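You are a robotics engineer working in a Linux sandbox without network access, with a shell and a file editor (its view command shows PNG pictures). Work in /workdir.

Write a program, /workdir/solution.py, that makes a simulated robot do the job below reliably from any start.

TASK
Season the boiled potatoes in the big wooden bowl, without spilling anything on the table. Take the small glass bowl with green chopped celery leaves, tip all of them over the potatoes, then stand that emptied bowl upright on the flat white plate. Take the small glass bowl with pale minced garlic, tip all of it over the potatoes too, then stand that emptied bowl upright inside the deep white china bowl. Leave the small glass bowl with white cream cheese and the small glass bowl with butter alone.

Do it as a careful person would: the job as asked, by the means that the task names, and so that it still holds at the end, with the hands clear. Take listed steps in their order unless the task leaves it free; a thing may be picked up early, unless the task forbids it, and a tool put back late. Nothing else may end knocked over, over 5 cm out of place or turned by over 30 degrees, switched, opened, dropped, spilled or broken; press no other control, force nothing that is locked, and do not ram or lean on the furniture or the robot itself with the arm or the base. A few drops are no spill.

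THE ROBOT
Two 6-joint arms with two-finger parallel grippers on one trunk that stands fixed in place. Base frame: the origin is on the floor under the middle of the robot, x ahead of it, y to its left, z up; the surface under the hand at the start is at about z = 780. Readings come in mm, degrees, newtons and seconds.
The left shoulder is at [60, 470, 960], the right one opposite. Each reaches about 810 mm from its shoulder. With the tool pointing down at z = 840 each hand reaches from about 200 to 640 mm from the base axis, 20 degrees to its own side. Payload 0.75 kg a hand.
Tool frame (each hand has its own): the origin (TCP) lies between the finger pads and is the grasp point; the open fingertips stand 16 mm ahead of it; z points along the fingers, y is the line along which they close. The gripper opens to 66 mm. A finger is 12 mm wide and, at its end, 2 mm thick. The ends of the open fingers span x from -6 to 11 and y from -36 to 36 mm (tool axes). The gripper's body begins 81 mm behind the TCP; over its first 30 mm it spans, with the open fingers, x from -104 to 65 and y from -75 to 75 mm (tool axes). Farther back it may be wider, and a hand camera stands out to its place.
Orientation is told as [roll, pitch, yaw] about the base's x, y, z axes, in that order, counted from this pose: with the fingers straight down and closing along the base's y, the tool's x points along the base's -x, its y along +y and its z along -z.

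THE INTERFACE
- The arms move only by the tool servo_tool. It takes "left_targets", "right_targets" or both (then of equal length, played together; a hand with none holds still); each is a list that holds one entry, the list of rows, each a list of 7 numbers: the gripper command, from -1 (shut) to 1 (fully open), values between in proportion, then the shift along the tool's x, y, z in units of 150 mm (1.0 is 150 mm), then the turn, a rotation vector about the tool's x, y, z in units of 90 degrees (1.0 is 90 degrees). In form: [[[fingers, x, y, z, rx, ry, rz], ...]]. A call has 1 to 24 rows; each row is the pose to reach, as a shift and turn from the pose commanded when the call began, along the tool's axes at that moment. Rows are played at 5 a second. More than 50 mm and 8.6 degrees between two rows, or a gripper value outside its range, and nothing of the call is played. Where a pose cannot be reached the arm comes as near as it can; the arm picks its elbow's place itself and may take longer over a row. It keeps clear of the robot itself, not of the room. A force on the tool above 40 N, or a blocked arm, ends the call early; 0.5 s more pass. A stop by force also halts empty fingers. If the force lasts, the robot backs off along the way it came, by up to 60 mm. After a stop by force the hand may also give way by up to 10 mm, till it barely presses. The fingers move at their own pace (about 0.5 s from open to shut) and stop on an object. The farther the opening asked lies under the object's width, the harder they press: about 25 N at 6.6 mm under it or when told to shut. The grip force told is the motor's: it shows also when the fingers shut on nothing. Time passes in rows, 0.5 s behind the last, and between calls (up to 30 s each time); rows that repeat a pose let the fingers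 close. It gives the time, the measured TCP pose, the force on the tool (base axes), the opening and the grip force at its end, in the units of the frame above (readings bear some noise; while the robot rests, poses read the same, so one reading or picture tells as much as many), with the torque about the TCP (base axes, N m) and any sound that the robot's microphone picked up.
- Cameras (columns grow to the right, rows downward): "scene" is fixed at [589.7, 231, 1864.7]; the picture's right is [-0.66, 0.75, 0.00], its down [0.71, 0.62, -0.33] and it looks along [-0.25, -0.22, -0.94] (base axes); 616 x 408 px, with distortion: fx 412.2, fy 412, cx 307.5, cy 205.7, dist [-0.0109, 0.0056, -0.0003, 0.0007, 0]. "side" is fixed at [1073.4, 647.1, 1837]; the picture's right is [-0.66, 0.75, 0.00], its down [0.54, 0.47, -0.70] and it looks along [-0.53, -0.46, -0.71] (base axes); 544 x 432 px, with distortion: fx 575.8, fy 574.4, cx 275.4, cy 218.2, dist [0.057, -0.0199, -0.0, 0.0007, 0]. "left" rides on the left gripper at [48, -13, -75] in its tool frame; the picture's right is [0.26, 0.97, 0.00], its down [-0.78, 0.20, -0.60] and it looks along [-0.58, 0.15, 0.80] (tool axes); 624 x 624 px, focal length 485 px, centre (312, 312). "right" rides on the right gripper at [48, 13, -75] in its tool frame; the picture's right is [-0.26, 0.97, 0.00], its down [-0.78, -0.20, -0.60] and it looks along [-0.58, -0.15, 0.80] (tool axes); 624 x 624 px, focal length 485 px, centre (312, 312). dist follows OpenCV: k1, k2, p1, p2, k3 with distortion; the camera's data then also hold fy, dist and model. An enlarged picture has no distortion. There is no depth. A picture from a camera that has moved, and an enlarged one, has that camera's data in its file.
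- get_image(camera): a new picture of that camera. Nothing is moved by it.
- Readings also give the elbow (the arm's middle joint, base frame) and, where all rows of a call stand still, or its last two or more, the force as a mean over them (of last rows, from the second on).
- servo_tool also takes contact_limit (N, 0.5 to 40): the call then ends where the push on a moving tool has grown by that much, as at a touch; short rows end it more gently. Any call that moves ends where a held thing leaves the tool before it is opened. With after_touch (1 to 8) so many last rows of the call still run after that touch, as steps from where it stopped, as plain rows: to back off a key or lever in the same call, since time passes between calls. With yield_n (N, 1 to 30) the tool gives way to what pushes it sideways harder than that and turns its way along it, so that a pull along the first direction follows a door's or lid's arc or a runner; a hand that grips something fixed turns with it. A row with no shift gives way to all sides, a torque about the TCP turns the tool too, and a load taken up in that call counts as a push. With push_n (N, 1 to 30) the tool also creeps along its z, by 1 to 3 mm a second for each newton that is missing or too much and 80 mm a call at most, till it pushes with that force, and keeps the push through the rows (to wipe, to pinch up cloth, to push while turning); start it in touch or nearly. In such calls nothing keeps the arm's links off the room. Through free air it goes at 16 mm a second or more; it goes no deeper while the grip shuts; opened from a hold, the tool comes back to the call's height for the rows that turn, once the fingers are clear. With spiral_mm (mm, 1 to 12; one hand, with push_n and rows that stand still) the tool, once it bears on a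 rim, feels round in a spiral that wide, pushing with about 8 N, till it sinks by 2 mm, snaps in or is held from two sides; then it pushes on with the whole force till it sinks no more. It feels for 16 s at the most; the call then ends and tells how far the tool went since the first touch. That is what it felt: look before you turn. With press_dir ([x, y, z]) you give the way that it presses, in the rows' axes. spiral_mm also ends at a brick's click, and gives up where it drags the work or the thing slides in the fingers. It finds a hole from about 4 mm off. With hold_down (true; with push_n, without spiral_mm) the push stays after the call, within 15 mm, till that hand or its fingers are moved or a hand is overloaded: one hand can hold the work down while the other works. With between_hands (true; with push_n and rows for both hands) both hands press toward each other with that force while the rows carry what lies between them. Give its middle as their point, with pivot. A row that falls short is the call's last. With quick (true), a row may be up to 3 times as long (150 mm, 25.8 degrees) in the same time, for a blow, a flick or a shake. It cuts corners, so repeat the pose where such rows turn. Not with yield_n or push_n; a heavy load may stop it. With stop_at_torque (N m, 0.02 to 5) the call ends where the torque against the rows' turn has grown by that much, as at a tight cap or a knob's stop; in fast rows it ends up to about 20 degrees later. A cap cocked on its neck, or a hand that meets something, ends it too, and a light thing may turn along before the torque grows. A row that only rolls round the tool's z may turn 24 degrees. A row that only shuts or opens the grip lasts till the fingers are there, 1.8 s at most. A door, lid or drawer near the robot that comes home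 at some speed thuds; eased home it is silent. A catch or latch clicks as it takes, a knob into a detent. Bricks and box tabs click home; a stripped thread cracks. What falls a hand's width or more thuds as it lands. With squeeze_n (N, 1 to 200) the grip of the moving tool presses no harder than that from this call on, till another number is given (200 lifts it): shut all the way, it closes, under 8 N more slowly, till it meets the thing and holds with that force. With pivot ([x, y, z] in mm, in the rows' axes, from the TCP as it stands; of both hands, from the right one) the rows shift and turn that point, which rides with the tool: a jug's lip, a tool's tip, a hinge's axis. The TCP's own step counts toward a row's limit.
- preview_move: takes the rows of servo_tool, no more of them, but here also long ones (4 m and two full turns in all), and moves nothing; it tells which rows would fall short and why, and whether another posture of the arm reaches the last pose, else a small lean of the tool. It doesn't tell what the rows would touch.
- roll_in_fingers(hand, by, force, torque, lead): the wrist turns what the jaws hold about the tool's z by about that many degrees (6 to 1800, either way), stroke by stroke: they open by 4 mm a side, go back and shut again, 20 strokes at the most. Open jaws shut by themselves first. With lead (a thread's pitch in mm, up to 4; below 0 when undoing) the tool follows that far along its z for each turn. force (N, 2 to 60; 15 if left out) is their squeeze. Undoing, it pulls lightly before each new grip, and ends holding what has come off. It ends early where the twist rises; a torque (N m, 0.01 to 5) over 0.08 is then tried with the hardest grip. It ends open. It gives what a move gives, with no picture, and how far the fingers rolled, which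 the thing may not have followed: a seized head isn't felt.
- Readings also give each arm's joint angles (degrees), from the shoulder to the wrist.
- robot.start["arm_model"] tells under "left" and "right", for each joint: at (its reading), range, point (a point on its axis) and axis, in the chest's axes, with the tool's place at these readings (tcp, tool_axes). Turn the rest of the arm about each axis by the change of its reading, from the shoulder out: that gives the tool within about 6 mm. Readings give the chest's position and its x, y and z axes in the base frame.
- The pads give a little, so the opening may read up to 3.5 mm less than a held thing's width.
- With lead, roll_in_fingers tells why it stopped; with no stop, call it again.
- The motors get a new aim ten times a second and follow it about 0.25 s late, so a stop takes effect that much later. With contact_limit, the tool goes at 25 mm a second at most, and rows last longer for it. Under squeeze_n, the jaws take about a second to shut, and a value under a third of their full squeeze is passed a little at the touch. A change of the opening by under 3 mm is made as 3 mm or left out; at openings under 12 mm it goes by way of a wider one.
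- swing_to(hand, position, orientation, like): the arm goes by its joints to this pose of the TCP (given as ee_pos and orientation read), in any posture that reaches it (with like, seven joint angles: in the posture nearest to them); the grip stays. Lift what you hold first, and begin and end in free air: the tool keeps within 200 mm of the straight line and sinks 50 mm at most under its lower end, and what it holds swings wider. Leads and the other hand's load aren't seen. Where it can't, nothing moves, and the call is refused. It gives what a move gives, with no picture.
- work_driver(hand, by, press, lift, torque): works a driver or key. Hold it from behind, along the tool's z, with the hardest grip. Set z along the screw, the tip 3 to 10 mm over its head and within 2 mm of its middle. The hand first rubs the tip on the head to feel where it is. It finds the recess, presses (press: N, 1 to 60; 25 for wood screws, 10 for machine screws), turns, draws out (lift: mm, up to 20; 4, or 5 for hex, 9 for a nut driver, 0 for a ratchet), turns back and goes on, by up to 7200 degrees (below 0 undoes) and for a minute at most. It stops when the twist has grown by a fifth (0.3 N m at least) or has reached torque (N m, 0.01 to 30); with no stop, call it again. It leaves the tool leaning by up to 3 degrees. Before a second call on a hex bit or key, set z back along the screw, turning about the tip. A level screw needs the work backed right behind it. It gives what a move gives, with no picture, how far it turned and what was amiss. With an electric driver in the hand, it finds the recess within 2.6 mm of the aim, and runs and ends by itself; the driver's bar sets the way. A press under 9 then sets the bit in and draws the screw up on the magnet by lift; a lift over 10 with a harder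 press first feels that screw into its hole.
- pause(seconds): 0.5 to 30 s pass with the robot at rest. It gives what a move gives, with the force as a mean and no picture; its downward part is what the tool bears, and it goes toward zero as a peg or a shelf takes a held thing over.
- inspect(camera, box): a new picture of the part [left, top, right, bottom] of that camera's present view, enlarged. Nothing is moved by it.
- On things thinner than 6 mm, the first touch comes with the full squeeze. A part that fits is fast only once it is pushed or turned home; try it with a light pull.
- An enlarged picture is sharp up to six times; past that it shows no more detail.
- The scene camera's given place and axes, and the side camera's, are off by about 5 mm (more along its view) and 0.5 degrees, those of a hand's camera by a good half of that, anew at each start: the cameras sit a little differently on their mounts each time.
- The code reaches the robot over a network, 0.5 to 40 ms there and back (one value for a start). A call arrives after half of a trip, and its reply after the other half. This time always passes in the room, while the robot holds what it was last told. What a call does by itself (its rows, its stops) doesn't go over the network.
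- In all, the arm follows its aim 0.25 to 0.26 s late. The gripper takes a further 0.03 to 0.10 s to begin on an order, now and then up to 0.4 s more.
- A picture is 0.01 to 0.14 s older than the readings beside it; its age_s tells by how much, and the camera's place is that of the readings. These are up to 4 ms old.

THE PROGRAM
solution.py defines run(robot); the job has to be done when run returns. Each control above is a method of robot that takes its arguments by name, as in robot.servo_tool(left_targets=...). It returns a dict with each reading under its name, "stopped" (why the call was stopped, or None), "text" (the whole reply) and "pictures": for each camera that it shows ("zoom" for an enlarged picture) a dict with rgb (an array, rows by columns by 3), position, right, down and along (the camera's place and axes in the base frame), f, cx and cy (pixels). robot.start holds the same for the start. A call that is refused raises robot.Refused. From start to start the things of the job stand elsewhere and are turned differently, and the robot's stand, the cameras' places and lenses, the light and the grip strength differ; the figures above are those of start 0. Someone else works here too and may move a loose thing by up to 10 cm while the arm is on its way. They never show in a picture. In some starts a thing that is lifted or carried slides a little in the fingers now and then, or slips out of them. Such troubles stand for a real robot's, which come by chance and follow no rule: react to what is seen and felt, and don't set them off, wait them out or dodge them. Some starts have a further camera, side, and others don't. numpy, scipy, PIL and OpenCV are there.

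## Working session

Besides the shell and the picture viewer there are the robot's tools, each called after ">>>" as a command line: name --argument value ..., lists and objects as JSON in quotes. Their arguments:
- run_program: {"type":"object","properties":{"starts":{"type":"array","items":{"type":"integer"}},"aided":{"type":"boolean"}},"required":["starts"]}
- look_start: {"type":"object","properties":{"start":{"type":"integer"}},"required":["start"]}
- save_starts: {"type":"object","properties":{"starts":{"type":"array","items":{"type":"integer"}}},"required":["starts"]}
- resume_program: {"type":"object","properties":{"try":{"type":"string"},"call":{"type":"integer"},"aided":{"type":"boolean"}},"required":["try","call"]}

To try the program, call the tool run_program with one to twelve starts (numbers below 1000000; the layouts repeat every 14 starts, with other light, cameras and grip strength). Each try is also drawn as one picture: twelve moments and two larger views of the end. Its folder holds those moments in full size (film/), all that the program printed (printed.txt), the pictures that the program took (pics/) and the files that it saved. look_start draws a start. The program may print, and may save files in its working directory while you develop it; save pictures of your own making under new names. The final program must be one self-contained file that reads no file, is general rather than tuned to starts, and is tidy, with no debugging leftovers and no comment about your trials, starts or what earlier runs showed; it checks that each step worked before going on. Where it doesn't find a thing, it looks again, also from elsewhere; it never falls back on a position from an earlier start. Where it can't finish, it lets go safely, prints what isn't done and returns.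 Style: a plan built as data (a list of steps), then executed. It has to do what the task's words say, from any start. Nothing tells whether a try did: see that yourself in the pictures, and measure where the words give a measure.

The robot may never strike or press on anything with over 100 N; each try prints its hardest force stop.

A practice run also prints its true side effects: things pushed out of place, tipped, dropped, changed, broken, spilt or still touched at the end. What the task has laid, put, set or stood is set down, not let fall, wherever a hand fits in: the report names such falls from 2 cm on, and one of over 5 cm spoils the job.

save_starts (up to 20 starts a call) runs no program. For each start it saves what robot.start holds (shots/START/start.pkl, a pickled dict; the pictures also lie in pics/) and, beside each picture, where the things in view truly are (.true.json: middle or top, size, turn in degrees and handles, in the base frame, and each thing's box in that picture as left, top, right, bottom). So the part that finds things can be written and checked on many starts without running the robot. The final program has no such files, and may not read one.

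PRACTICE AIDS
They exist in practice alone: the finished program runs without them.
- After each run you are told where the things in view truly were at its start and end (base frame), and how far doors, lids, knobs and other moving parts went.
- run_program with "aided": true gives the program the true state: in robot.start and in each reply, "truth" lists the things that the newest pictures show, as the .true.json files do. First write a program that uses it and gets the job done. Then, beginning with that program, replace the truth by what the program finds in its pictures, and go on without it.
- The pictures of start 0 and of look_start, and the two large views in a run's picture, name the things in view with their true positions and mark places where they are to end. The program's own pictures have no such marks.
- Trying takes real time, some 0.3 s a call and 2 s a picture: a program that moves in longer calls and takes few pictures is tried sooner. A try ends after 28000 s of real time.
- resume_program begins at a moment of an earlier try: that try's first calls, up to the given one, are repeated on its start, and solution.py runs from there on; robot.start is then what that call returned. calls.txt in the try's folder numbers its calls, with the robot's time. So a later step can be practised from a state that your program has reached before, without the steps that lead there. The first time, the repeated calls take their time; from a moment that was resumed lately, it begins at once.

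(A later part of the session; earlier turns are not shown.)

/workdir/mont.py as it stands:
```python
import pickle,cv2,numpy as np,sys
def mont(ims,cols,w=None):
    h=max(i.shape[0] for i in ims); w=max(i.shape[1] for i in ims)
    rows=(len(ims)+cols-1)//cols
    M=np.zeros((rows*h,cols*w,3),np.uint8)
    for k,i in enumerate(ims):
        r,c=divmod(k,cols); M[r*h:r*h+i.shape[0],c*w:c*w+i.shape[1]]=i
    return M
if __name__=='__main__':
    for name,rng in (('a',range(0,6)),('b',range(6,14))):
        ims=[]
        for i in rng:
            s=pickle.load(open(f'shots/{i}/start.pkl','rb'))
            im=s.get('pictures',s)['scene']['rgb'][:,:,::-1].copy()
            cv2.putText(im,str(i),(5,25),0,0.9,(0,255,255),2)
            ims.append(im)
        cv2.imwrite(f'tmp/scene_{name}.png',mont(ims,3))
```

View /workdir/tmp/scene_a.png

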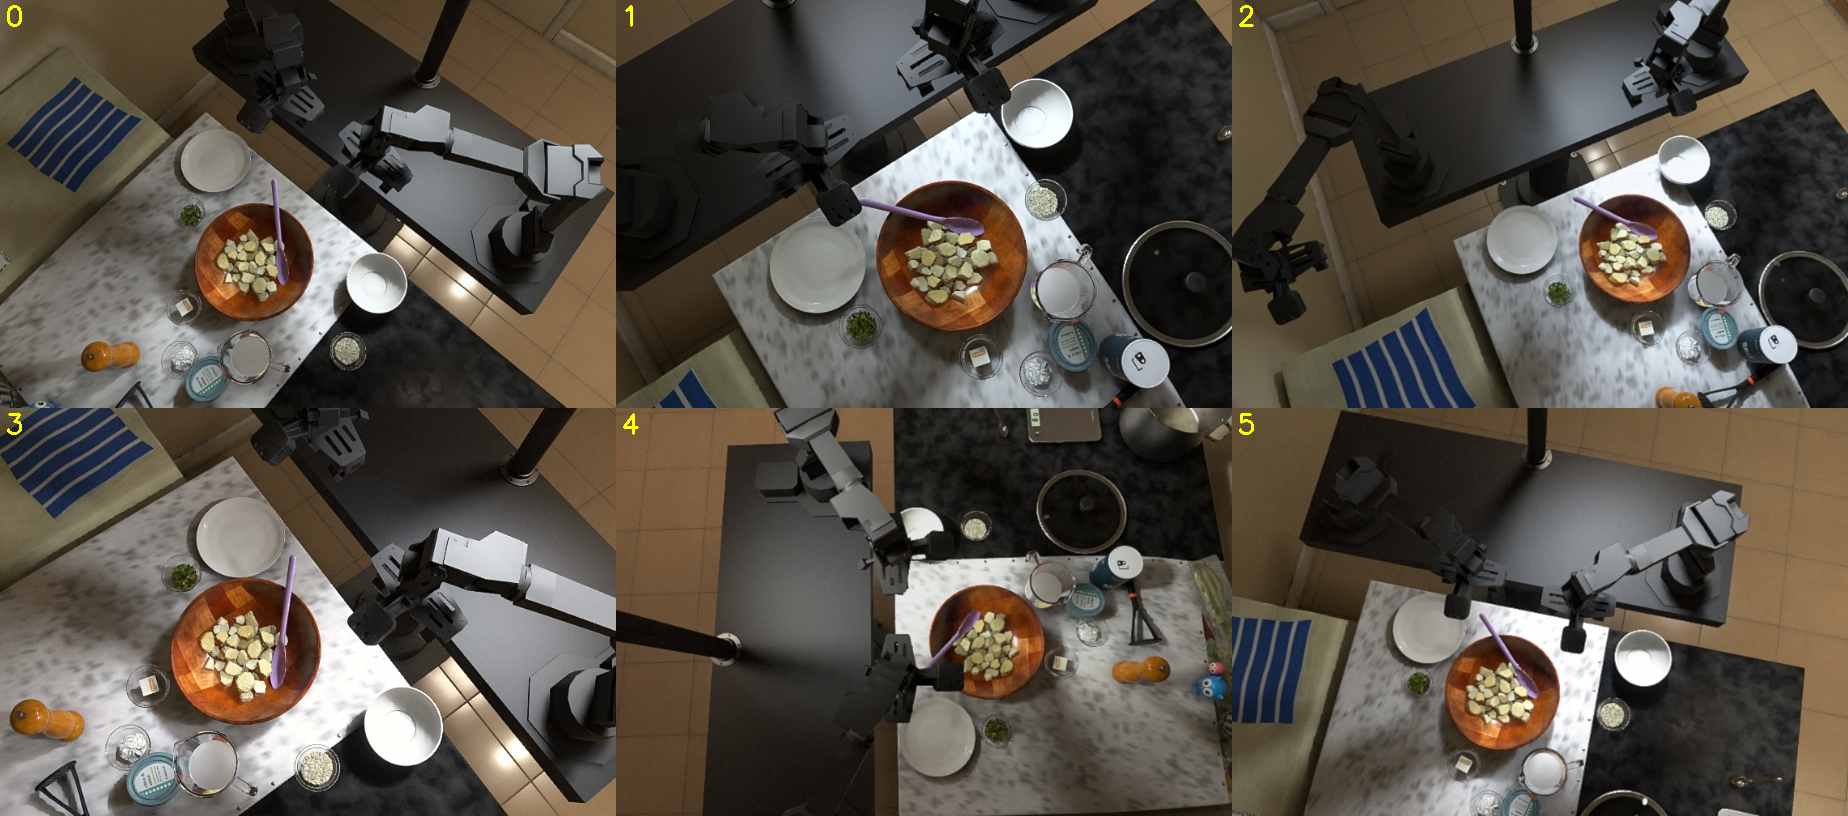

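View /workdir/tmp/scene_b.png

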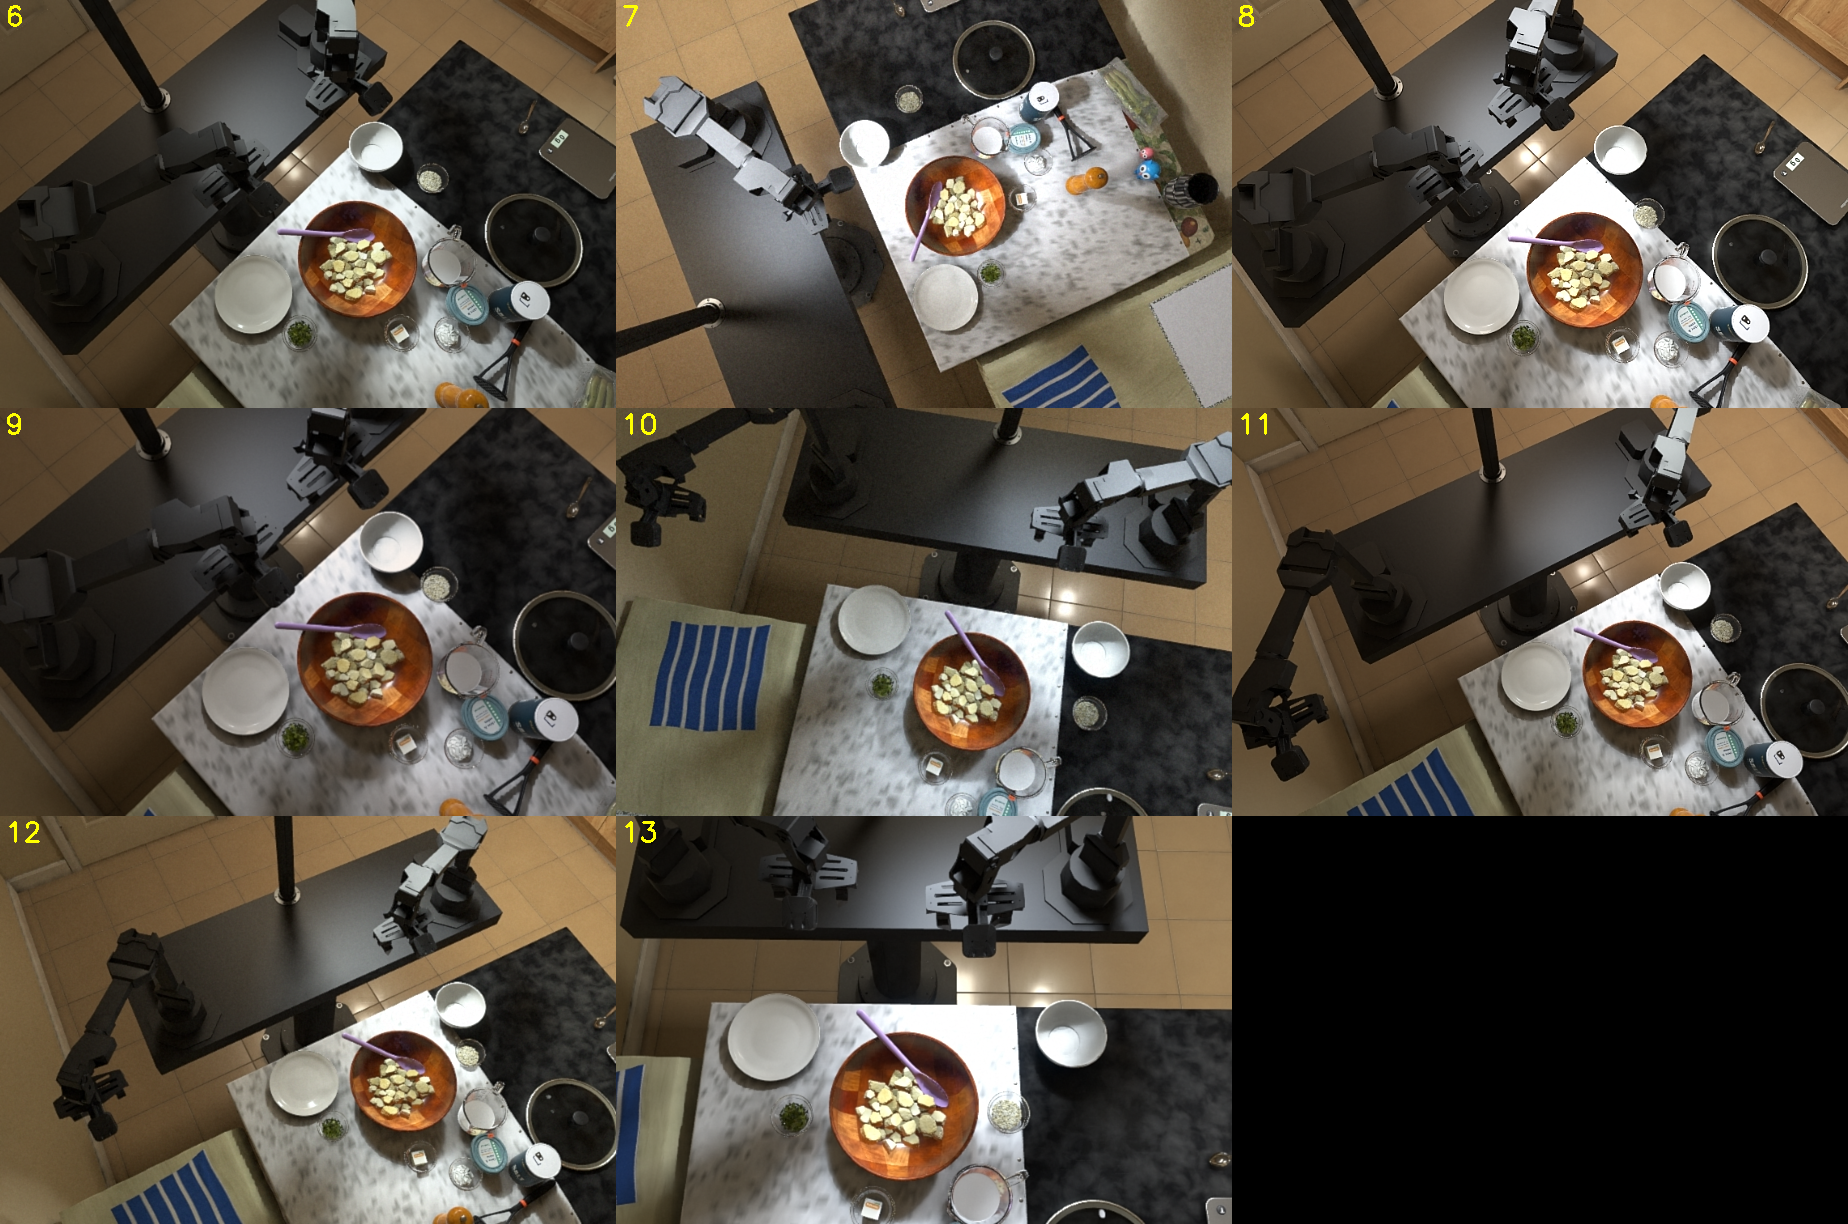

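```bash
cd /workdir; cat shots/16/pics/000_scene.true.json | head -c 1500; echo; python3 -c "
import json,glob
names=set()
for f in glob.glob('shots/*/pics/*.true.json'):
    for t in json.load(open(f))['things']:
        names.add((t['name'],tuple(sorted(t.keys()))))
print(names)"
```

```text
{"time_s": 0.0, "things": [{"name": "small glass bowl", "centre": [550.0, -230.0, 801.0], "size": [87.0, 87.0, 42.0], "yaw": -90.0, "tilt": 0, "foot_top_z": [780.0, 822.0], "box": [354, 292, 390, 330]}, {"name": "wooden bowl", "centre": [530.0, 0.0, 822.0], "size": [296.0, 296.0, 85.0], "yaw": -90.0, "tilt": 0, "foot_top_z": [780.0, 865.0], "box": [326, 162, 446, 275]}, {"name": "side plate", "centre": [372.0, -261.0, 790.0], "size": [200.0, 197.0, 20.0], "yaw": -89.0, "tilt": 0, "foot_top_z": [780.0, 800.0], "box": [256, 266, 338, 348]}, {"name": "small glass bowl", "centre": [543.0, 277.0, 801.0], "size": [87.0, 87.0, 42.0], "yaw": -84.0, "tilt": 0, "foot_top_z": [780.0, 822.0], "box": [392, 117, 424, 147]}, {"name": "serving dish", "centre": [358.0, 255.0, 814.0], "size": [150.0, 148.0, 68.0], "yaw": 161.0, "tilt": 0, "foot_top_z": [780.0, 848.0], "box": [314, 95, 369, 144]}, {"name": "serving spoon", "centre": [434.0, -4.0, 845.0], "size": [274.0, 41.0, 13.0], "yaw": -134.0, "tilt": 41, "foot_top_z": [778.0, 911.0], "box": [304, 189, 387, 231]}, {"name": "potato piece", "centre": [457.0, 11.0, 798.0], "size": [32.0, 30.0, 25.0], "yaw": -89.0, "tilt": 16, "foot_top_z": [781.0, 815.0], "box": [349, 209, 362, 219]}, {"name": "potato piece", "centre": [471.0, 25.0, 795.0], "size": [19.0, 22.0, 22.0], "yaw": -89.0, "tilt": 11, "foot_top_z": [781.0, 809.0]}, {"name": "potato piece", "centre": [481.0, -2.0, 815.0], "size": [34.0, 30.0, 28.0], "yaw": -97.0, "tilt": 19, "foot_top_
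{('serving spoon', ('centre', 'foot_top_z', 'name', 'size', 'tilt', 'yaw')), ('dish cloth', ('centre', 'corners', 'lies_open', 'name', 'own_corners', 'top_z')), ('potato piece', ('centre', 'foot_top_z', 'name', 'size', 'tilt', 'yaw')), ('small glass bowl', ('box', 'centre', 'foot_top_z', 'name', 'size', 'tilt', 'yaw')), ('potato piece', ('box', 'centre', 'foot_top_z', 'name', 'size', 'tilt', 'yaw')), ('small glass bowl', ('centre', 'foot_top_z', 'name', 'size', 'tilt', 'yaw')), ('side plate', ('box', 'centre', 'foot_top_z', 'name', 'size', 'tilt', 'yaw')), ('wooden bowl', ('box', 'centre', 'foot_top_z', 'name', 'size', 'tilt', 'yaw')), ('serving dish', ('box', 'centre', 'foot_top_z', 'name', 'size', 'tilt', 'yaw')), ('side plate', ('centre', 'foot_top_z', 'name', 'size', 'tilt', 'yaw')), ('dish cloth', ('box', 'centre', 'corners', 'lies_open', 'name', 'own_corners', 'top_z')), ('serving dish', ('centre', 'foot_top_z', 'name', 'size', 'tilt', 'yaw')), ('wooden bowl', ('centre', 'foot_top_z', 'name', 'size', 'tilt', 'yaw')), ('serving spoon', ('box', 'centre', 'foot_top_z', 'name', 'size', 'tilt', 'yaw'))}
```

```bash
cd /workdir; mkdir -p dev; cat > dev/base.py <<'E'
import numpy as np, cv2, pickle
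from scipy.spatial.transform import Rotation as Rot
R0 = np.diag([-1.0, 1.0, -1.0])
def rot(v): return Rot.from_rotvec(np.radians(np.asarray(v, float))).as_matrix()
def rotvec(R): return np.degrees(Rot.from_matrix(R).as_rotvec())
def from_rpy(o): return Rot.from_euler('xyz', o, degrees=True).as_matrix() @ R0
def to_rpy(R): return Rot.from_matrix(R @ R0).as_euler('xyz', degrees=True)
def unit(v): v=np.asarray(v,float); return v/np.linalg.norm(v)
class H:
    def __init__(s, robot, side):
        s.r, s.side, s.grip = robot, side, 1.0
        s.take(robot.start)
    def take(s, rep):
        s.rep = rep
        s.p = np.array(rep[s.side+'_ee_pos'], float); s.R = from_rpy(rep[s.side+'_orientation'])
        s.q = np.array(rep[s.side+'_joint angles']); s.f=np.array(rep[s.side+'_wrist_force'])
        s.open = rep[s.side+'_opening']
        return rep
    def log(s, tag):
        print(tag, s.side, 't=%.1f'%s.rep['clock'], s.p, to_rpy(s.R).round(1), 'q', s.q, 'F', s.f, 'open', s.open, s.rep[s.side+'_grasp_force'], s.rep.get('stopped'))
    def path(s, poses, step=30, turn=7.5, hold=0, **kw):
        pts=[]; p0,Ra=s.p,s.R
        for p,R in poses:
            p=np.asarray(p,float); w=rotvec(Ra.T@R)
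            n=max(1,int(np.ceil(max(np.linalg.norm(p-p0)/step,np.linalg.norm(w)/turn))))
            pts+= [(p0+(p-p0)*k/n, Ra@rot(w*k/n)) for k in range(1,n+1)]
            p0,Ra=p,R
        pts+=[pts[-1]]*hold
        p0,Ra=s.p,s.R
        for i in range(0,len(pts),20):
            ch=pts[i:i+20]
            rows=[[s.grip,*(Ra.T@(p-p0)/150),*(rotvec(Ra.T@R)/90)] for p,R in ch]
            rep=s.take(s.r.servo_tool(**{s.side+'_targets':[[[float(v) for v in r] for r in rows]]},**kw))
            p0,Ra=ch[-1]
            if rep['stopped']: break
        return rep
    def go(s,p,R,**kw): return s.path([(p,R)],**kw)
    def fingers(s,g,n=3,**kw):
        s.grip=g
        return s.take(s.r.servo_tool(**{s.side+'_targets':[[[g,0,0,0,0,0,0]]*n]},**kw))
def tool(az,tilt,roll=0):
    return rot([0,0,az])@rot([0,-tilt,0])@R0@rot([0,0,roll])
def truth(rep,name):
    return [t for t in rep['truth'] if t['name']==name]
def proj(pic,P):
    d=np.atleast_2d(P)-pic['position']
    x,y,z=d@pic['right'],d@pic['down'],d@pic['along']
    return np.stack([pic['cx']+pic['f']*x/z,pic['cy']+pic.get('fy',pic['f'])*y/z],-1)
def zoom(robot,cam,P,half):
    pic=robot.start['pictures'][cam]; u,v=proj(pic,P)[0]
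    return robot.inspect(camera=cam,box=[int(u-half),int(v-half),int(u+half),int(v+half)])
E
cat > dev/e1.py <<'E'
def run(robot):
    print(type(robot.start['truth']), str(robot.start['truth'])[:300])
    R=H(robot,'right'); L=H(robot,'left')
    c=np.array([550,-230,801.]); g=np.array([541,316,801.])
    r=zoom(robot,'side',c,30); print(r['text'], {k:(v if k!='rgb' else v.shape) for k,v in r['pictures']['zoom'].items()})
    zoom(robot,'side',g,30); zoom(robot,'scene',c,30); zoom(robot,'scene',g,30)
    zoom(robot,'side',[371,265,814],50)
    Rt=tool(26,0)
    r=R.go(c+[-20,-10,150],Rt); R.log('a'); print(r['text']); print(r.keys(), r.get('pictures',{}).keys())
    robot.get_image(camera='right')
    Rt=tool(45,50)
    R.go(c+[-60,-60,150],Rt); R.log('b')
    R.go(c+[-70,-70,50],Rt); R.log('c')
    robot.get_image(camera='right')
    zoom(robot,'side',R.p-80*R.R[:,2],70); zoom(robot,'scene',R.p-80*R.R[:,2],70)
    Lt=tool(-70,0); L.take(R.rep)
    L.go(g+[-10,20,150],Lt); L.log('a')
    robot.get_image(camera='left')
    Lt=tool(-80,50)
    L.go(g+[-15,90,150],Lt); L.log('b')
    L.go(g+[-15,100,50],Lt); L.log('c')
    robot.get_image(camera='left')
    zoom(robot,'side',L.p-80*L.R[:,2],70)
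E
cat dev/base.py dev/e1.py > solution.py
```

```text
(no output)
```

>>> run_program --starts '[0]' --aided true

```text
start 0: the program crashed; ended at 13 s after 18 calls; force stops 0; side effects: none; picture: runs/002_start0/film.png
truly, at the start (base frame, mm): small glass bowl middle [550.0, -230.0, 801.0], turned -90.0 degrees; wooden bowl middle [530.0, 0.0, 822.0], turned -90.0 degrees; side plate middle [388.0, -296.0, 790.0], turned 93.0 degrees; small glass bowl middle [541.0, 316.0, 801.0], turned -7.0 degrees; serving dish middle [371.0, 265.0, 814.0], turned 61.0 degrees; serving spoon middle [434.0, -4.0, 845.0], turned -134.0 degrees; potato piece middle [457.0, 11.0, 798.0], turned -89.0 degrees; potato piece middle [481.0, -2.0, 815.0], turned -97.0 degrees; potato piece middle [471.0, 25.0, 795.0], turned -89.0 degrees; potato piece middle [473.0, -19.0, 798.0], turned -93.0 degrees; potato piece middle [487.0, -59.0, 800.0], turned -90.0 degrees; potato piece middle [509.0, -40.0, 814.0], turned -89.0 degrees; potato piece middle [520.0, 45.0, 814.0], turned -86.0 degrees; potato piece middle [482.0, 5.0, 796.0], turned -92.0 degrees; potato piece middle [504.0, -75.0, 801.0], turned -92.0 degrees; potato piece middle [502.0, 24.0, 797.0], turned -91.0 degrees
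truly, at the end (base frame, mm): small glass bowl middle [550.0, -230.0, 801.0], turned -90.0 degrees; wooden bowl middle [530.0, 0.0, 822.0], turned -90.0 degrees; side plate middle [388.0, -296.0, 790.0], turned 93.0 degrees; small glass bowl middle [541.0, 316.0, 801.0], turned -7.0 degrees; serving dish middle [371.0, 265.0, 814.0], turned 61.0 degrees; potato piece middle [539.0, -93.0, 807.0], turned -90.0 degrees; potato piece middle [504.0, -75.0, 801.0], turned -92.0 degrees; potato piece middle [548.0, -81.0, 802.0], turned -95.0 degrees; potato piece middle [487.0, -59.0, 800.0], turned -90.0 degrees; potato piece middle [531.0, -61.0, 814.0], turned -83.0 degrees; potato piece middle [556.0, -59.0, 816.0], turned -80.0 degrees; potato piece middle [587.0, -68.0, 812.0], turned -89.0 degrees; potato piece middle [509.0, -40.0, 814.0], turned -89.0 degrees; potato piece middle [540.0, -38.0, 814.0], turned -91.0 degrees; potato piece middle [494.0, -38.0, 794.0], turned -98.0 degrees; potato piece middle [584.0, -48.0, 797.0], turned -70.0 degrees
, 59.7]
left_elbow: [122.1, 363.0, 1239.9]
right_ee_pos: [526.5, -239.5, 951.9]
right_orientation: [0.7, 0.1, 25.9]
right_wrist_force: [-19.2, -8.7, -3.0]
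right_wrist_torque: [-0.26, 0.34, -0.04]
right_opening: 66.1
right_grasp_force: 0.1
right_joint angles: [26.0, 35.2, 0.0, 58.5, 0.7, 86.5, 0.1]
right_elbow: [258.9, -373.1, 1170.8]
right joints allow a turn about the tool's z of: [170.0, -170.0]
chest position: [0.2, 0.1, 960.0]
chest axes: [[1.0, 0.0, 0.0], [0.0, 1.0, 0.0], [0.0, 0.0, 1.0]]
dict_keys(['stopped', 'text', 'clock', 'left_ee_pos', 'left_orientation', 'left_wrist_force', 'left_wrist_torque', 'left_opening', 'left_grasp_force', 'left_joint angles', 'left_elbow', 'right_ee_pos', 'right_orientation', 'right_wrist_force', 'right_wrist_torque', 'right_opening', 'right_grasp_force', 'right_joint angles', 'right_elbow', "right joints allow a turn about the tool's z of", 'chest position', 'chest axes', 'truth', 'pictures']) dict_keys([])
b right t=5.3 [ 492.1 -287.3  940.3] [  0.4 -48.9  45.5] q [ 12.8   6.9   0.  119.7  69.7  26.2 -90.7] F [14.5  4.1 -4.9] open 66.1 0.0 None
c right t=6.6 [ 485.2 -299.   869.1] [ -1.3 -51.6  45.6] q [  11.3   15.7    0.   127.3  109.8   26.6 -134.8] F [1.2 1.4 6. ] open 66.1 0.1 None
a left t=9.8 [528.  336.4 949.8] [ -0.7  -0.5 -69.7] q [ 15.6  27.6   0.   71.8   0.8  81.  -54.3] F [-18.8   4.2  -3.5] open 66.1 0.0 None
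b left t=11.7 [529.6 404.5 952.9] [  1.2 -49.8 -81.2] q [ -10.8   24.4    0.    90.6   52.4   74.4 -110.9] F [2.7 0.1 4.3] open 66.1 0.0 None
c left t=13.1 [524.8 414.4 851. ] [ -0.1 -50.4 -80.4] q [ -12.4   34.9    0.    95.2   56.3   67.6 -124.2] F [2.8 0.8 5.1] open 66.1 0.0 None
Traceback (most recent call last):
  File "solution.py", line 74, in run
    zoom(robot,'side',L.p-80*L.R[:,2],70)
    ~~~~^^^^^^^^^^^^^^^^^^^^^^^^^^^^^^^^^
  File "solution.py", line 51, in zoom
    return robot.inspect(camera=cam,box=[int(u-half),int(v-half),int(u+half),int(v+half)])
           ~~~~~~~~~~~~~^^^^^^^^^^^^^^^^^^^^^^^^^^^^^^^^^^^^^^^^^^^^^^^^^^^^^^^^^^^^^^^^^^
Refused: 442 is not a number from 0 to 432
```

```bash
cd /workdir; ls runs/002_start0 runs/002_start0/pics; head -c 1800 runs/002_start0/printed.txt; cat runs/002_start0/calls.txt | cut -c1-150; python3 -c "
import cv2,glob
from mont import mont
fs=sorted(glob.glob('runs/002_start0/pics/*zoom*.png'))
print(fs)
ims=[cv2.resize(cv2.imread(f),(480,480),interpolation=cv2.INTER_AREA) for f in fs]
print(cv2.imread(fs[0]).shape)
cv2.imwrite('tmp/m.png',mont(ims,4))"
```

```text
runs/002_start0:
calls.txt
film
film.png
pics
printed.txt
solution.py

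runs/002_start0/pics:
000_left.json
000_left.png
000_right.json
000_right.png
000_scene.json
000_scene.png
000_side.json
000_side.png
001_zoom.json
001_zoom.png
002_zoom.json
002_zoom.png
003_zoom.json
003_zoom.png
004_zoom.json
004_zoom.png
005_zoom.json
005_zoom.png
007_right.json
007_right.png
011_right.json
011_right.png
012_zoom.json
012_zoom.png
013_zoom.json
013_zoom.png
015_left.json
015_left.png
019_left.json
019_left.png
<class 'list'> [{'name': 'small glass bowl', 'centre': [550.0, -230.0, 801.0], 'size': [87.0, 87.0, 42.0], 'yaw': -90.0, 'tilt': 0, 'foot_top_z': [780.0, 822.0]}, {'name': 'wooden bowl', 'centre': [530.0, 0.0, 822.0], 'size': [296.0, 296.0, 85.0], 'yaw': -90.0, 'tilt': 0, 'foot_top_z': [780.0, 865.0]}, {'name': 's
7.25 times; it has an f, cx and cy of its own {'position': array([1073.4,  647.1, 1837. ]), 'right': array([-0.6567,  0.7541,  0.    ]), 'down': array([ 0.5354,  0.4663, -0.7042]), 'along': array([-0.531 , -0.4625, -0.71  ]), 'f': 4175.2, 'cx': 1207.3, 'cy': 102.8, 'age_s': 0.033, 'rgb': (435, 544, 3)}
a right t=3.1 [ 526.5 -239.5  951.9] [ 0.7  0.1 25.9] q [26.  35.2  0.  58.5  0.7 86.5  0.1] F [-19.2  -8.7  -3. ] open 66.1 0.1 None
clock: 3.1
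left_ee_pos: [267.6, 113.3, 1109.5]
left_orientation: [0.7, 0.3, -0.1]
left_wrist_force: [-3.8, 8.4, -7.0]
left_wrist_torque: [-0.3, -0.09, -0.02]
left_opening: 66.1
left_grasp_force: 0.0
left_joint angles: [59.9, 12.6, 0.0, 64.0, -0.1, 104.1, 59.7]
left_elbow: [122.1, 363.0, 1239.9]
right_ee_pos: [526.5, -239.5, 951.9]
right_orientation: [0.7, 0.1, 25.9]
right_wrist_force: [-19.2, -8.7, -3.0]
right_wrist_torque: [-0.26, 0.34, -0.04]
right_opening: 66.1
right_grasp_force: 0.1
right_joint angles: [26.0, 35.2, 0.0, 58.5, 0.7, 86.5, 0.1]
right_elbow: [258.9, -373.1, 1170.8]
right joints allow a turn about the tool's z of: [170.0, -170.0]
chest position: [0.2, 0.1, 960.0]
chest axes: [[1.0, 0.0, 0.0], [0.0, 1.0, 0.0], [0.0, 0.0, 1.0]]
dict_keys(['stopped', 'text', 'clock', 'left_ee_pos', 'left_orientation', 'left_wrist_force', 'left_wrist_torque', 'left_opening', 'left_grasp_force', 'left_joint angles', 'left_elbow', 'right_ee_pos', 'right_orientation', 'right_wrist_force', 'right_wrist_torque', 'right_opening', 'right_gras1 0.1 s inspect
2 0.1 s inspect
3 0.1 s inspect
4 0.2 s inspect
5 0.2 s inspect
6 3.1 s servo_tool
7 3.1 s get_image
8 5.3 s servo_tool
9 6.6 s servo_tool
10 6.6 s get_image
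11 6.6 s inspect
12 6.7 s inspect
13 9.8 s servo_tool
14 9.8 s get_image
15 11.7 s servo_tool
16 13.1 s servo_tool
17 13.1 s get_image
['runs/002_start0/pics/001_zoom.png', 'runs/002_start0/pics/002_zoom.png', 'runs/002_start0/pics/003_zoom.png', 'runs/002_start0/pics/004_zoom.png', 'runs/002_start0/pics/005_zoom.png', 'runs/002_start0/pics/012_zoom.png', 'runs/002_start0/pics/013_zoom.png']
(435, 544, 3)
```

View /workdir/tmp/m.png

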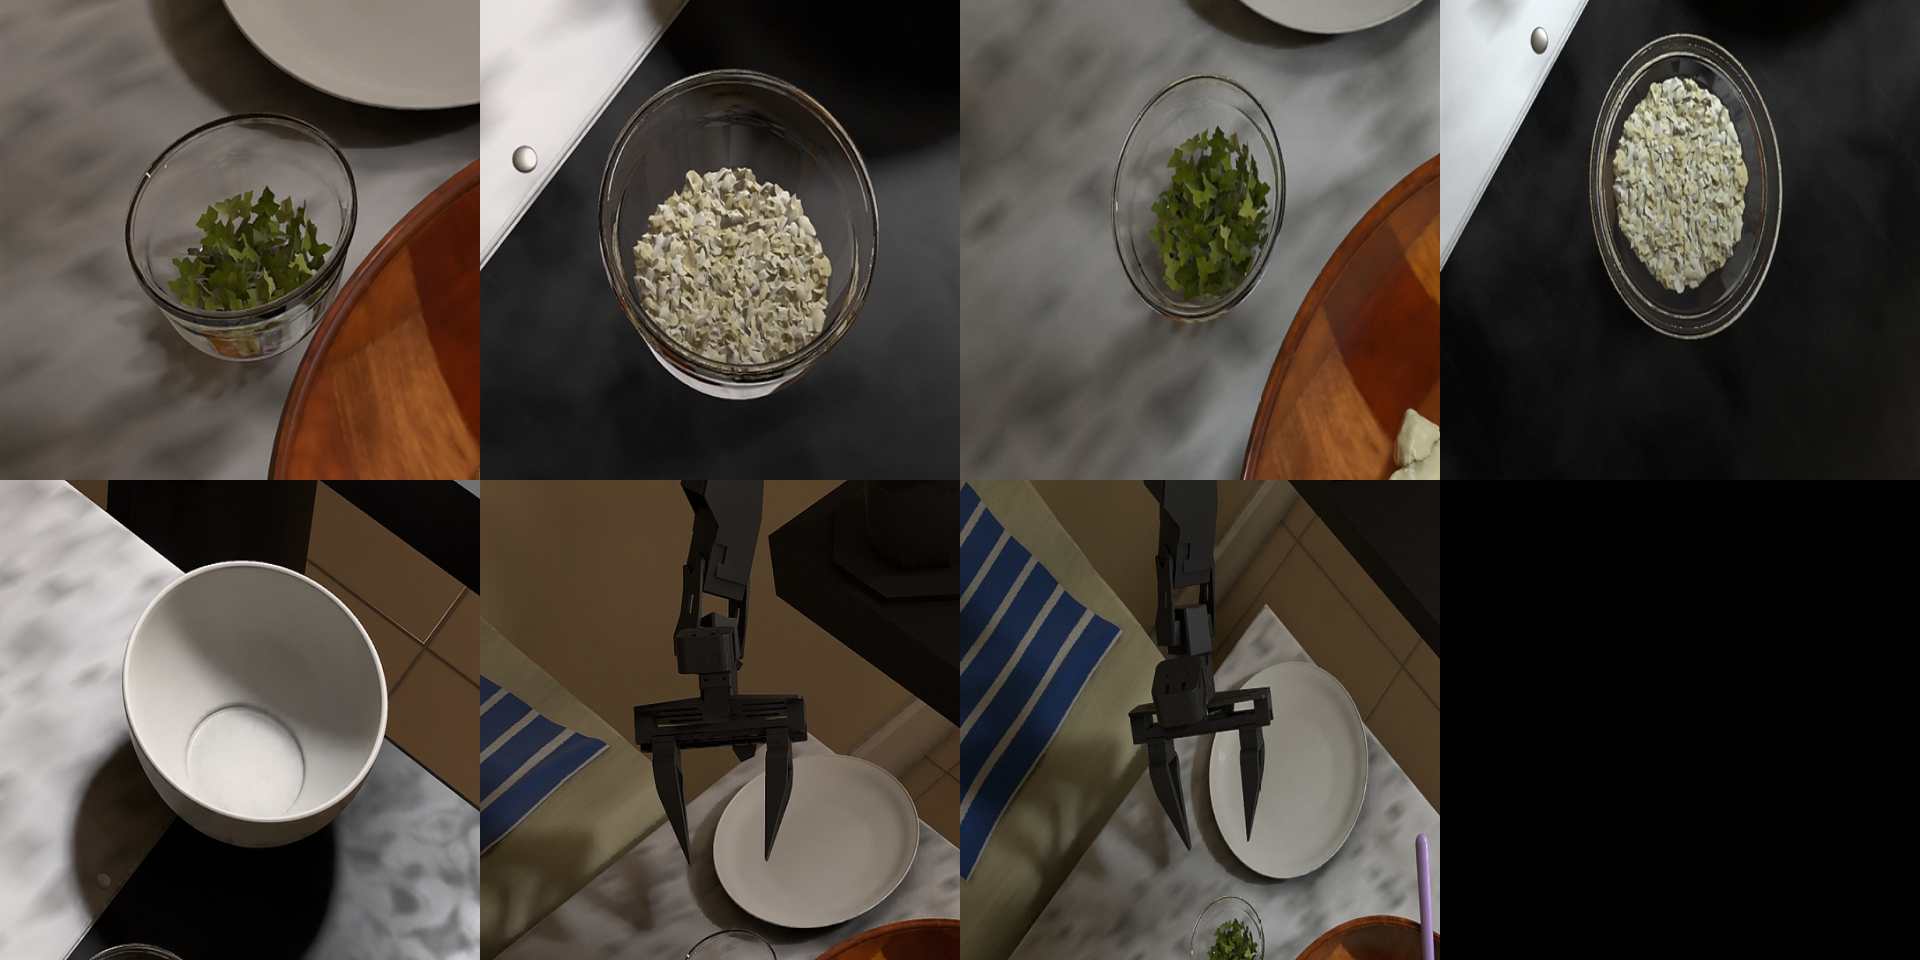

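View /workdir/tmp/m.png

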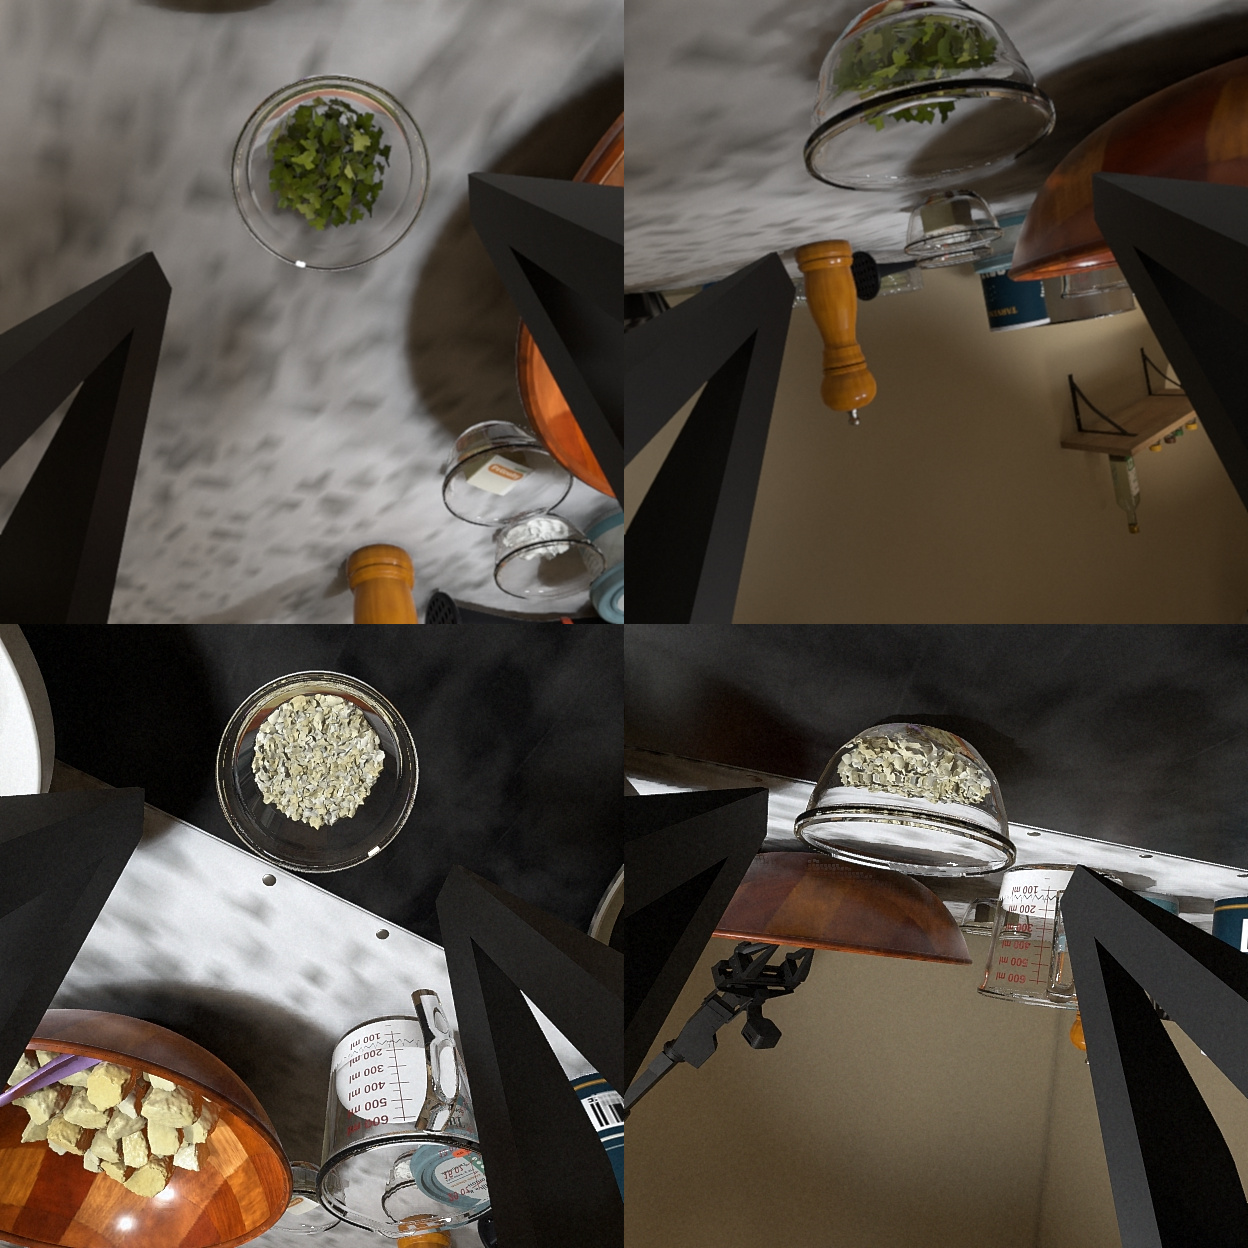

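```bash
cd /workdir; cat > dev/base.py <<'E'
import numpy as np, cv2, pickle
from scipy.spatial.transform import Rotation as Rot
R0 = np.diag([-1.0, 1.0, -1.0]); UP=np.array([0,0,1.])
def rot(v): return Rot.from_rotvec(np.radians(np.asarray(v, float))).as_matrix()
def rotvec(R): return np.degrees(Rot.from_matrix(R).as_rotvec())
def from_rpy(o): return Rot.from_euler('xyz', o, degrees=True).as_matrix() @ R0
def to_rpy(R): return Rot.from_matrix(R @ R0).as_euler('xyz', degrees=True)
def unit(v): v=np.asarray(v,float); return v/np.linalg.norm(v)
def heading(a): a=np.radians(a); return np.array([np.cos(a),np.sin(a),0])
class Kin:
    def __init__(s, start, side):
        m=start['arm_model'][side]; P=np.array(m['point'])+start['chest position']
        s.sg=-1 if side=='left' else 1
        s.S=P[1]; s.L1=np.linalg.norm(P[3]-P[1]); s.L2=np.linalg.norm(P[5]-P[3]); s.L3=np.linalg.norm(np.array(m['tcp'])-m['point'][5])
        s.off=np.degrees(np.arccos((P[3]-P[1])[2]/s.L1))-m['at'][1]
        s.rng=np.delete(np.array(m['range']),2,0)
    def frame(s,a,e):
        f=heading(a)*np.cos(np.radians(e))+UP*np.sin(np.radians(e)); l=heading(a+90)
        return np.stack([-np.cross(f,l),l,f],1)
    def fk(s,q):
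        a=s.sg*q[0]; u=np.radians(q[1]+s.off)
        E=s.S+s.L1*(heading(a)*np.sin(u)+UP*np.cos(u)); F=s.frame(a,90-q[1]-q[2])
        R=F@Rot.from_euler('ZYZ',[s.sg*q[3],q[4],s.sg*q[5]],degrees=True).as_matrix()
        return E+s.L2*F[:,2]+s.L3*R[:,2],R
    def ik(s,p,R,like):
        W=p-s.L3*R[:,2]-s.S; a=np.degrees(np.arctan2(W[1],W[0])); r=np.hypot(W[0],W[1]); d=np.linalg.norm(W)
        if d>s.L1+s.L2-2: return None
        u=np.arctan2(r,W[2])-np.arccos((s.L1**2+d*d-s.L2**2)/(2*s.L1*d))
        e=np.degrees(np.arctan2(W[2]-s.L1*np.cos(u),r-s.L1*np.sin(u))); q1=np.degrees(u)-s.off
        A,B,C=Rot.from_matrix(s.frame(a,e).T@R).as_euler('ZYZ',degrees=True)
        best=None
        for w in ([A,B,C],[A+180,-B,C+180]):
            w=np.array([s.sg*w[0],w[1],s.sg*w[2]]); w=like[3:]+(w-like[3:]+180)%360-180
            if best is None or abs(w-like[3:]).sum()<abs(best-like[3:]).sum(): best=w
        return np.array([s.sg*a,q1,90-q1-e,*best])
class H:
    def __init__(s, robot, side):
        s.r, s.side, s.grip = robot, side, 1.0
        s.kin=Kin(robot.start,side) if 'arm_model' in robot.start else None
        s.take(robot.start); s.cp,s.cR=s.p,s.R
    def take(s, rep):
        s.rep = rep
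        s.p = np.array(rep[s.side+'_ee_pos'], float); s.R = from_rpy(rep[s.side+'_orientation'])
        s.q = np.delete(np.array(rep[s.side+'_joint angles']),2); s.f=np.array(rep[s.side+'_wrist_force'])
        s.open = rep[s.side+'_opening']
        return rep
    def log(s, tag):
        print(tag, s.side[0], 't=%.1f'%s.rep['clock'], s.p, 'lag',(s.p-s.cp).round(1), rotvec(s.R@s.cR.T).round(1), 'q', s.q.round(), 'F', s.f, 'open', s.open, s.rep[s.side+'_grasp_force'], s.rep.get('stopped') or '')
    def path(s, poses, step=30, turn=7.5, hold=0, **kw):
        pts=[]; p0,Ra=s.cp,s.cR
        for p,R in poses:
            p=np.asarray(p,float); w=rotvec(Ra.T@R)
            n=max(1,int(np.ceil(max(np.linalg.norm(p-p0)/step,np.linalg.norm(w)/turn))))
            pts+= [(p0+(p-p0)*k/n, Ra@rot(w*k/n)) for k in range(1,n+1)]
            p0,Ra=p,R
        pts+=[pts[-1]]*hold
        for i in range(0,len(pts),24):
            ch=pts[i:i+24]
            rows=[[s.grip,*(s.cR.T@(p-s.cp)/150),*(rotvec(s.cR.T@R)/90)] for p,R in ch]
            rep=s.take(s.r.servo_tool(**{s.side+'_targets':[[[float(v) for v in r] for r in rows]]},**kw))
            s.cp,s.cR=ch[-1]
            if rep['stopped']:
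                print('STOP',rep['stopped']); s.cp,s.cR=s.p,s.R; break
        return rep
    def go(s,p,R,**kw): return s.path([(p,R)],**kw)
    def settle(s,p,R,tol=1.5,n=4,**kw):
        s.go(s.cp+p-s.p, R@s.R.T@s.cR,**kw)
        for i in range(n):
            if np.linalg.norm(p-s.p)<tol: break
            s.go(s.cp+p-s.p, R@s.R.T@s.cR,**kw); s.log('  settle')
    def joints(s,q):
        n=int(abs(q-s.q).max()/3)+1
        P=[s.kin.fk(s.q+(q-s.q)*k/n) for k in range(1,n+1)]
        out=[];last=(s.cp,s.cR)
        for a,b in zip(P,P[1:]+[None]):
            if b is None or np.linalg.norm(b[0]-last[0])>40 or np.linalg.norm(rotvec(b[1]@last[1].T))>8: out.append(a); last=a
        return s.path(out,step=45,turn=8.3)
    def fingers(s,g,n=3,**kw):
        s.grip=g
        return s.take(s.r.servo_tool(**{s.side+'_targets':[[[g,0,0,0,0,0,0]]*n]},**kw))
def tool(az,tilt,roll=0):
    return rot([0,0,az])@rot([0,-tilt,0])@R0@rot([0,0,roll])
def grasp_frame(side,psi,beta=35,alpha=15,depth=6):
    t=heading(psi); u=heading(psi+(90 if side=='left' else -90)); a,b=np.radians([alpha,beta])
    d=-UP*np.cos(a)-u*np.sin(a); z=d*np.cos(b)+t*np.sin(b); x=t*np.cos(b)-d*np.sin(b)
    return u*(41-depth*np.tan(a))-UP*depth, np.stack([x,np.cross(z,x),z],1)
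def truth(rep,name):
    return [t for t in rep['truth'] if t['name']==name]
def proj(pic,P):
    d=np.atleast_2d(P)-pic['position']
    x,y,z=d@pic['right'],d@pic['down'],d@pic['along']
    return np.stack([pic['cx']+pic['f']*x/z,pic['cy']+pic.get('fy',pic['f'])*y/z],-1)
CAMS={}
def zoom(robot,cam,P,half):
    if cam not in CAMS: CAMS[cam]=robot.start['pictures'].get(cam) if robot.start.get('pictures') and cam in robot.start['pictures'] else robot.get_image(camera=cam)['pictures'][cam]
    pic=CAMS[cam]; u,v=proj(pic,P)[0]; h,w=pic['rgb'].shape[:2]
    u=np.clip(u,half,w-half); v=np.clip(v,half,h-half)
    return robot.inspect(camera=cam,box=[int(u-half),int(v-half),int(u+half),int(v+half)])
def glass(rep):
    for t in rep['truth']:
        if t['name']=='small glass bowl': print('    glass',t['centre'],t['tilt'],t['foot_top_z'])
E
cat > dev/k1.py <<'E'
import sys; sys.path.insert(0,'dev')
from base import *
np.set_printoptions(suppress=True,linewidth=200)
s=pickle.load(open('shots/0/start.pkl','rb'))
for side in ('left','right'):
    k=Kin(s,side); q=np.delete(np.array(s[side+'_joint angles']),2); p,R=k.fk(q); print(p,to_rpy(R),s[side+'_ee_pos'],s[side+'_orientation'],k.ik(p,R,q),k.L1,k.L2,k.L3,k.off)
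k=Kin(s,'right'); p,R=k.fk(np.array([12.8,6.9,119.7,69.7,26.2,-90.7])); print(p,to_rpy(R))
k=Kin(s,'left'); p,R=k.fk(np.array([-10.8,24.4,90.6,52.4,74.4,-110.9])); print(p,to_rpy(R))
k=Kin(s,'right')
for c,w in (([550,-230,822],[530,0]),([600,-180,822],[580,50]),([500,-230,822],[480,0])):
  for psi in (45,60):
    o,Rg=grasp_frame('right',psi); q=k.ik(c+o,Rg,np.array([0,0,0,30,50,100.])); print(c,psi,q.round())
    cb=Rg.T@(-o); ab=Rg.T@UP
    for rho,lift in ((0,0),(30,5),(60,15),(90,25),(120,35),(150,50),(170,60)):
        R=rot(heading(psi-90)*lift)@Rg@rot([0,0,-rho]); ax=R@ab
        p=np.array([*w,960.])-R@cb
        q2=k.ik(p,R,q); q=q2 if q2 is not None else q
        print('   ',rho,lift,'tilt %.0f'%np.degrees(np.arccos(min(1,ax[2]))),'delta %.0f'%np.degrees(np.arccos(-R[2,2])),None if q2 is None else q2.round())
E
python3 dev/k1.py
```

```text
[ 267.860603    113.30336056 1108.57575428] [ 0.69072787  0.40361232 -0.09756709] [267.7, 113.1, 1109.1] [0.6, 0.3, -0.1] [ 59.8  12.6  64.2   0.  104.   59.7] 305.80537928558414 300.0405805886931 199.71514714713052 11.219808833311896
[ 277.37000329  -84.48533402 1129.90951719] [-0.52221805  0.29545005  0.09865356] [277.4, -84.9, 1130.2] [-0.5, 0.3, 0.0] [ 60.6  21.8  46.    0.  112.8  60.5] 305.8293805375802 299.96688150527547 199.81206169798662 11.240979900240347
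[ 492.11919468 -286.92298573  940.31581722] [  0.35940345 -48.85616605  45.68011336]
[529.90827176 404.55011166 952.71860613] [  1.31309813 -49.72708654 -81.26885194]
[550, -230, 822] 45 [ 12.  40.  87.  50.  40. 116.]
    0 0 tilt 0 delta 38 [ 37.  46.  47.  21.  55. 169.]
    30 5 tilt 21 delta 42 [ 37.  46.  46.  23.  51. 138.]
    60 15 tilt 47 delta 52 [38. 41. 57. 31. 36. 99.]
    90 25 tilt 73 delta 62 [40. 36. 70. 50. 22. 48.]
    120 35 tilt 98 delta 71 [ 42.  32.  81. 106.  16. -39.]
    150 50 tilt 122 delta 86 [  44.   34.   92.  155.   34. -121.]
    170 60 tilt 133 delta 96 [  44.   40.   93.  163.   50. -150.]
[550, -230, 822] 60 [ 11.  45.  75.  45.  54. 110.]
    0 0 tilt 0 delta 38 None
    30 5 tilt 21 delta 42 None
    60 15 tilt 47 delta 52 [35. 49. 43. 40. 52. 83.]
    90 25 tilt 73 delta 62 [36. 41. 61. 59. 39. 33.]
    120 35 tilt 98 delta 71 [ 37.  36.  75.  88.  34. -28.]
    150 50 tilt 122 delta 86 [ 37.  37.  87. 125.  44. -98.]
    170 60 tilt 133 delta 96 [  38.   41.   89.  137.   56. -132.]
[600, -180, 822] 45 [ 16.  50.  66.  41.  45. 131.]
    0 0 tilt 0 delta 38 None
    30 5 tilt 21 delta 42 None
    60 15 tilt 47 delta 52 None
    90 25 tilt 73 delta 62 [40. 57. 30. 28. 36. 73.]
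    120 35 tilt 98 delta 71 [42. 48. 53. 62. 17.  7.]
    150 50 tilt 122 delta 86 [ 44.  47.  68. -34. -24.  70.]
    170 60 tilt 133 delta 96 [ 44.  51.  70. -21. -39.  35.]
[600, -180, 822] 60 [ 15.  59.  49.  39.  61. 124.]
    0 0 tilt 0 delta 38 None
    30 5 tilt 21 delta 42 None
    60 15 tilt 47 delta 52 None
    90 25 tilt 73 delta 62 None
    120 35 tilt 98 delta 71 [38. 53. 43. 67. 36. -2.]
    150 50 tilt 122 delta 86 [ 38.  50.  62. 114.  37. -82.]
    170 60 tilt 133 delta 96 [  39.   53.   65.  131.   47. -121.]
[500, -230, 822] 45 [ 14.  32. 101.  57.  35. 108.]
    0 0 tilt 0 delta 38 [ 40.  35.  66.  21.  46. 169.]
    30 5 tilt 21 delta 42 [ 40.  36.  65.  23.  42. 137.]
    60 15 tilt 47 delta 52 [42. 32. 73. 32. 29. 98.]
    90 25 tilt 73 delta 62 [44. 28. 82. 58. 16. 41.]
    120 35 tilt 98 delta 71 [ 46.  26.  92. 130.  15. -61.]
    150 50 tilt 122 delta 86 [  48.   29.  101.  165.   38. -129.]
    170 60 tilt 133 delta 96 [  49.   35.  103.  170.   54. -156.]
[500, -230, 822] 60 [ 12.  38.  91.  50.  48. 103.]
    0 0 tilt 0 delta 38 [ 37.  42.  53.  29.  58. 152.]
    30 5 tilt 21 delta 42 [ 38.  42.  53.  32.  55. 120.]
    60 15 tilt 47 delta 52 [38. 37. 63. 44. 43. 78.]
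    90 25 tilt 73 delta 62 [39. 32. 76. 65. 33. 26.]
    120 35 tilt 98 delta 71 [ 40.  29.  88.  98.  31. -38.]
    150 50 tilt 122 delta 86 [  41.   31.   99.  134.   45. -106.]
    170 60 tilt 133 delta 96 [  42.   36.  100.  144.   59. -139.]
```

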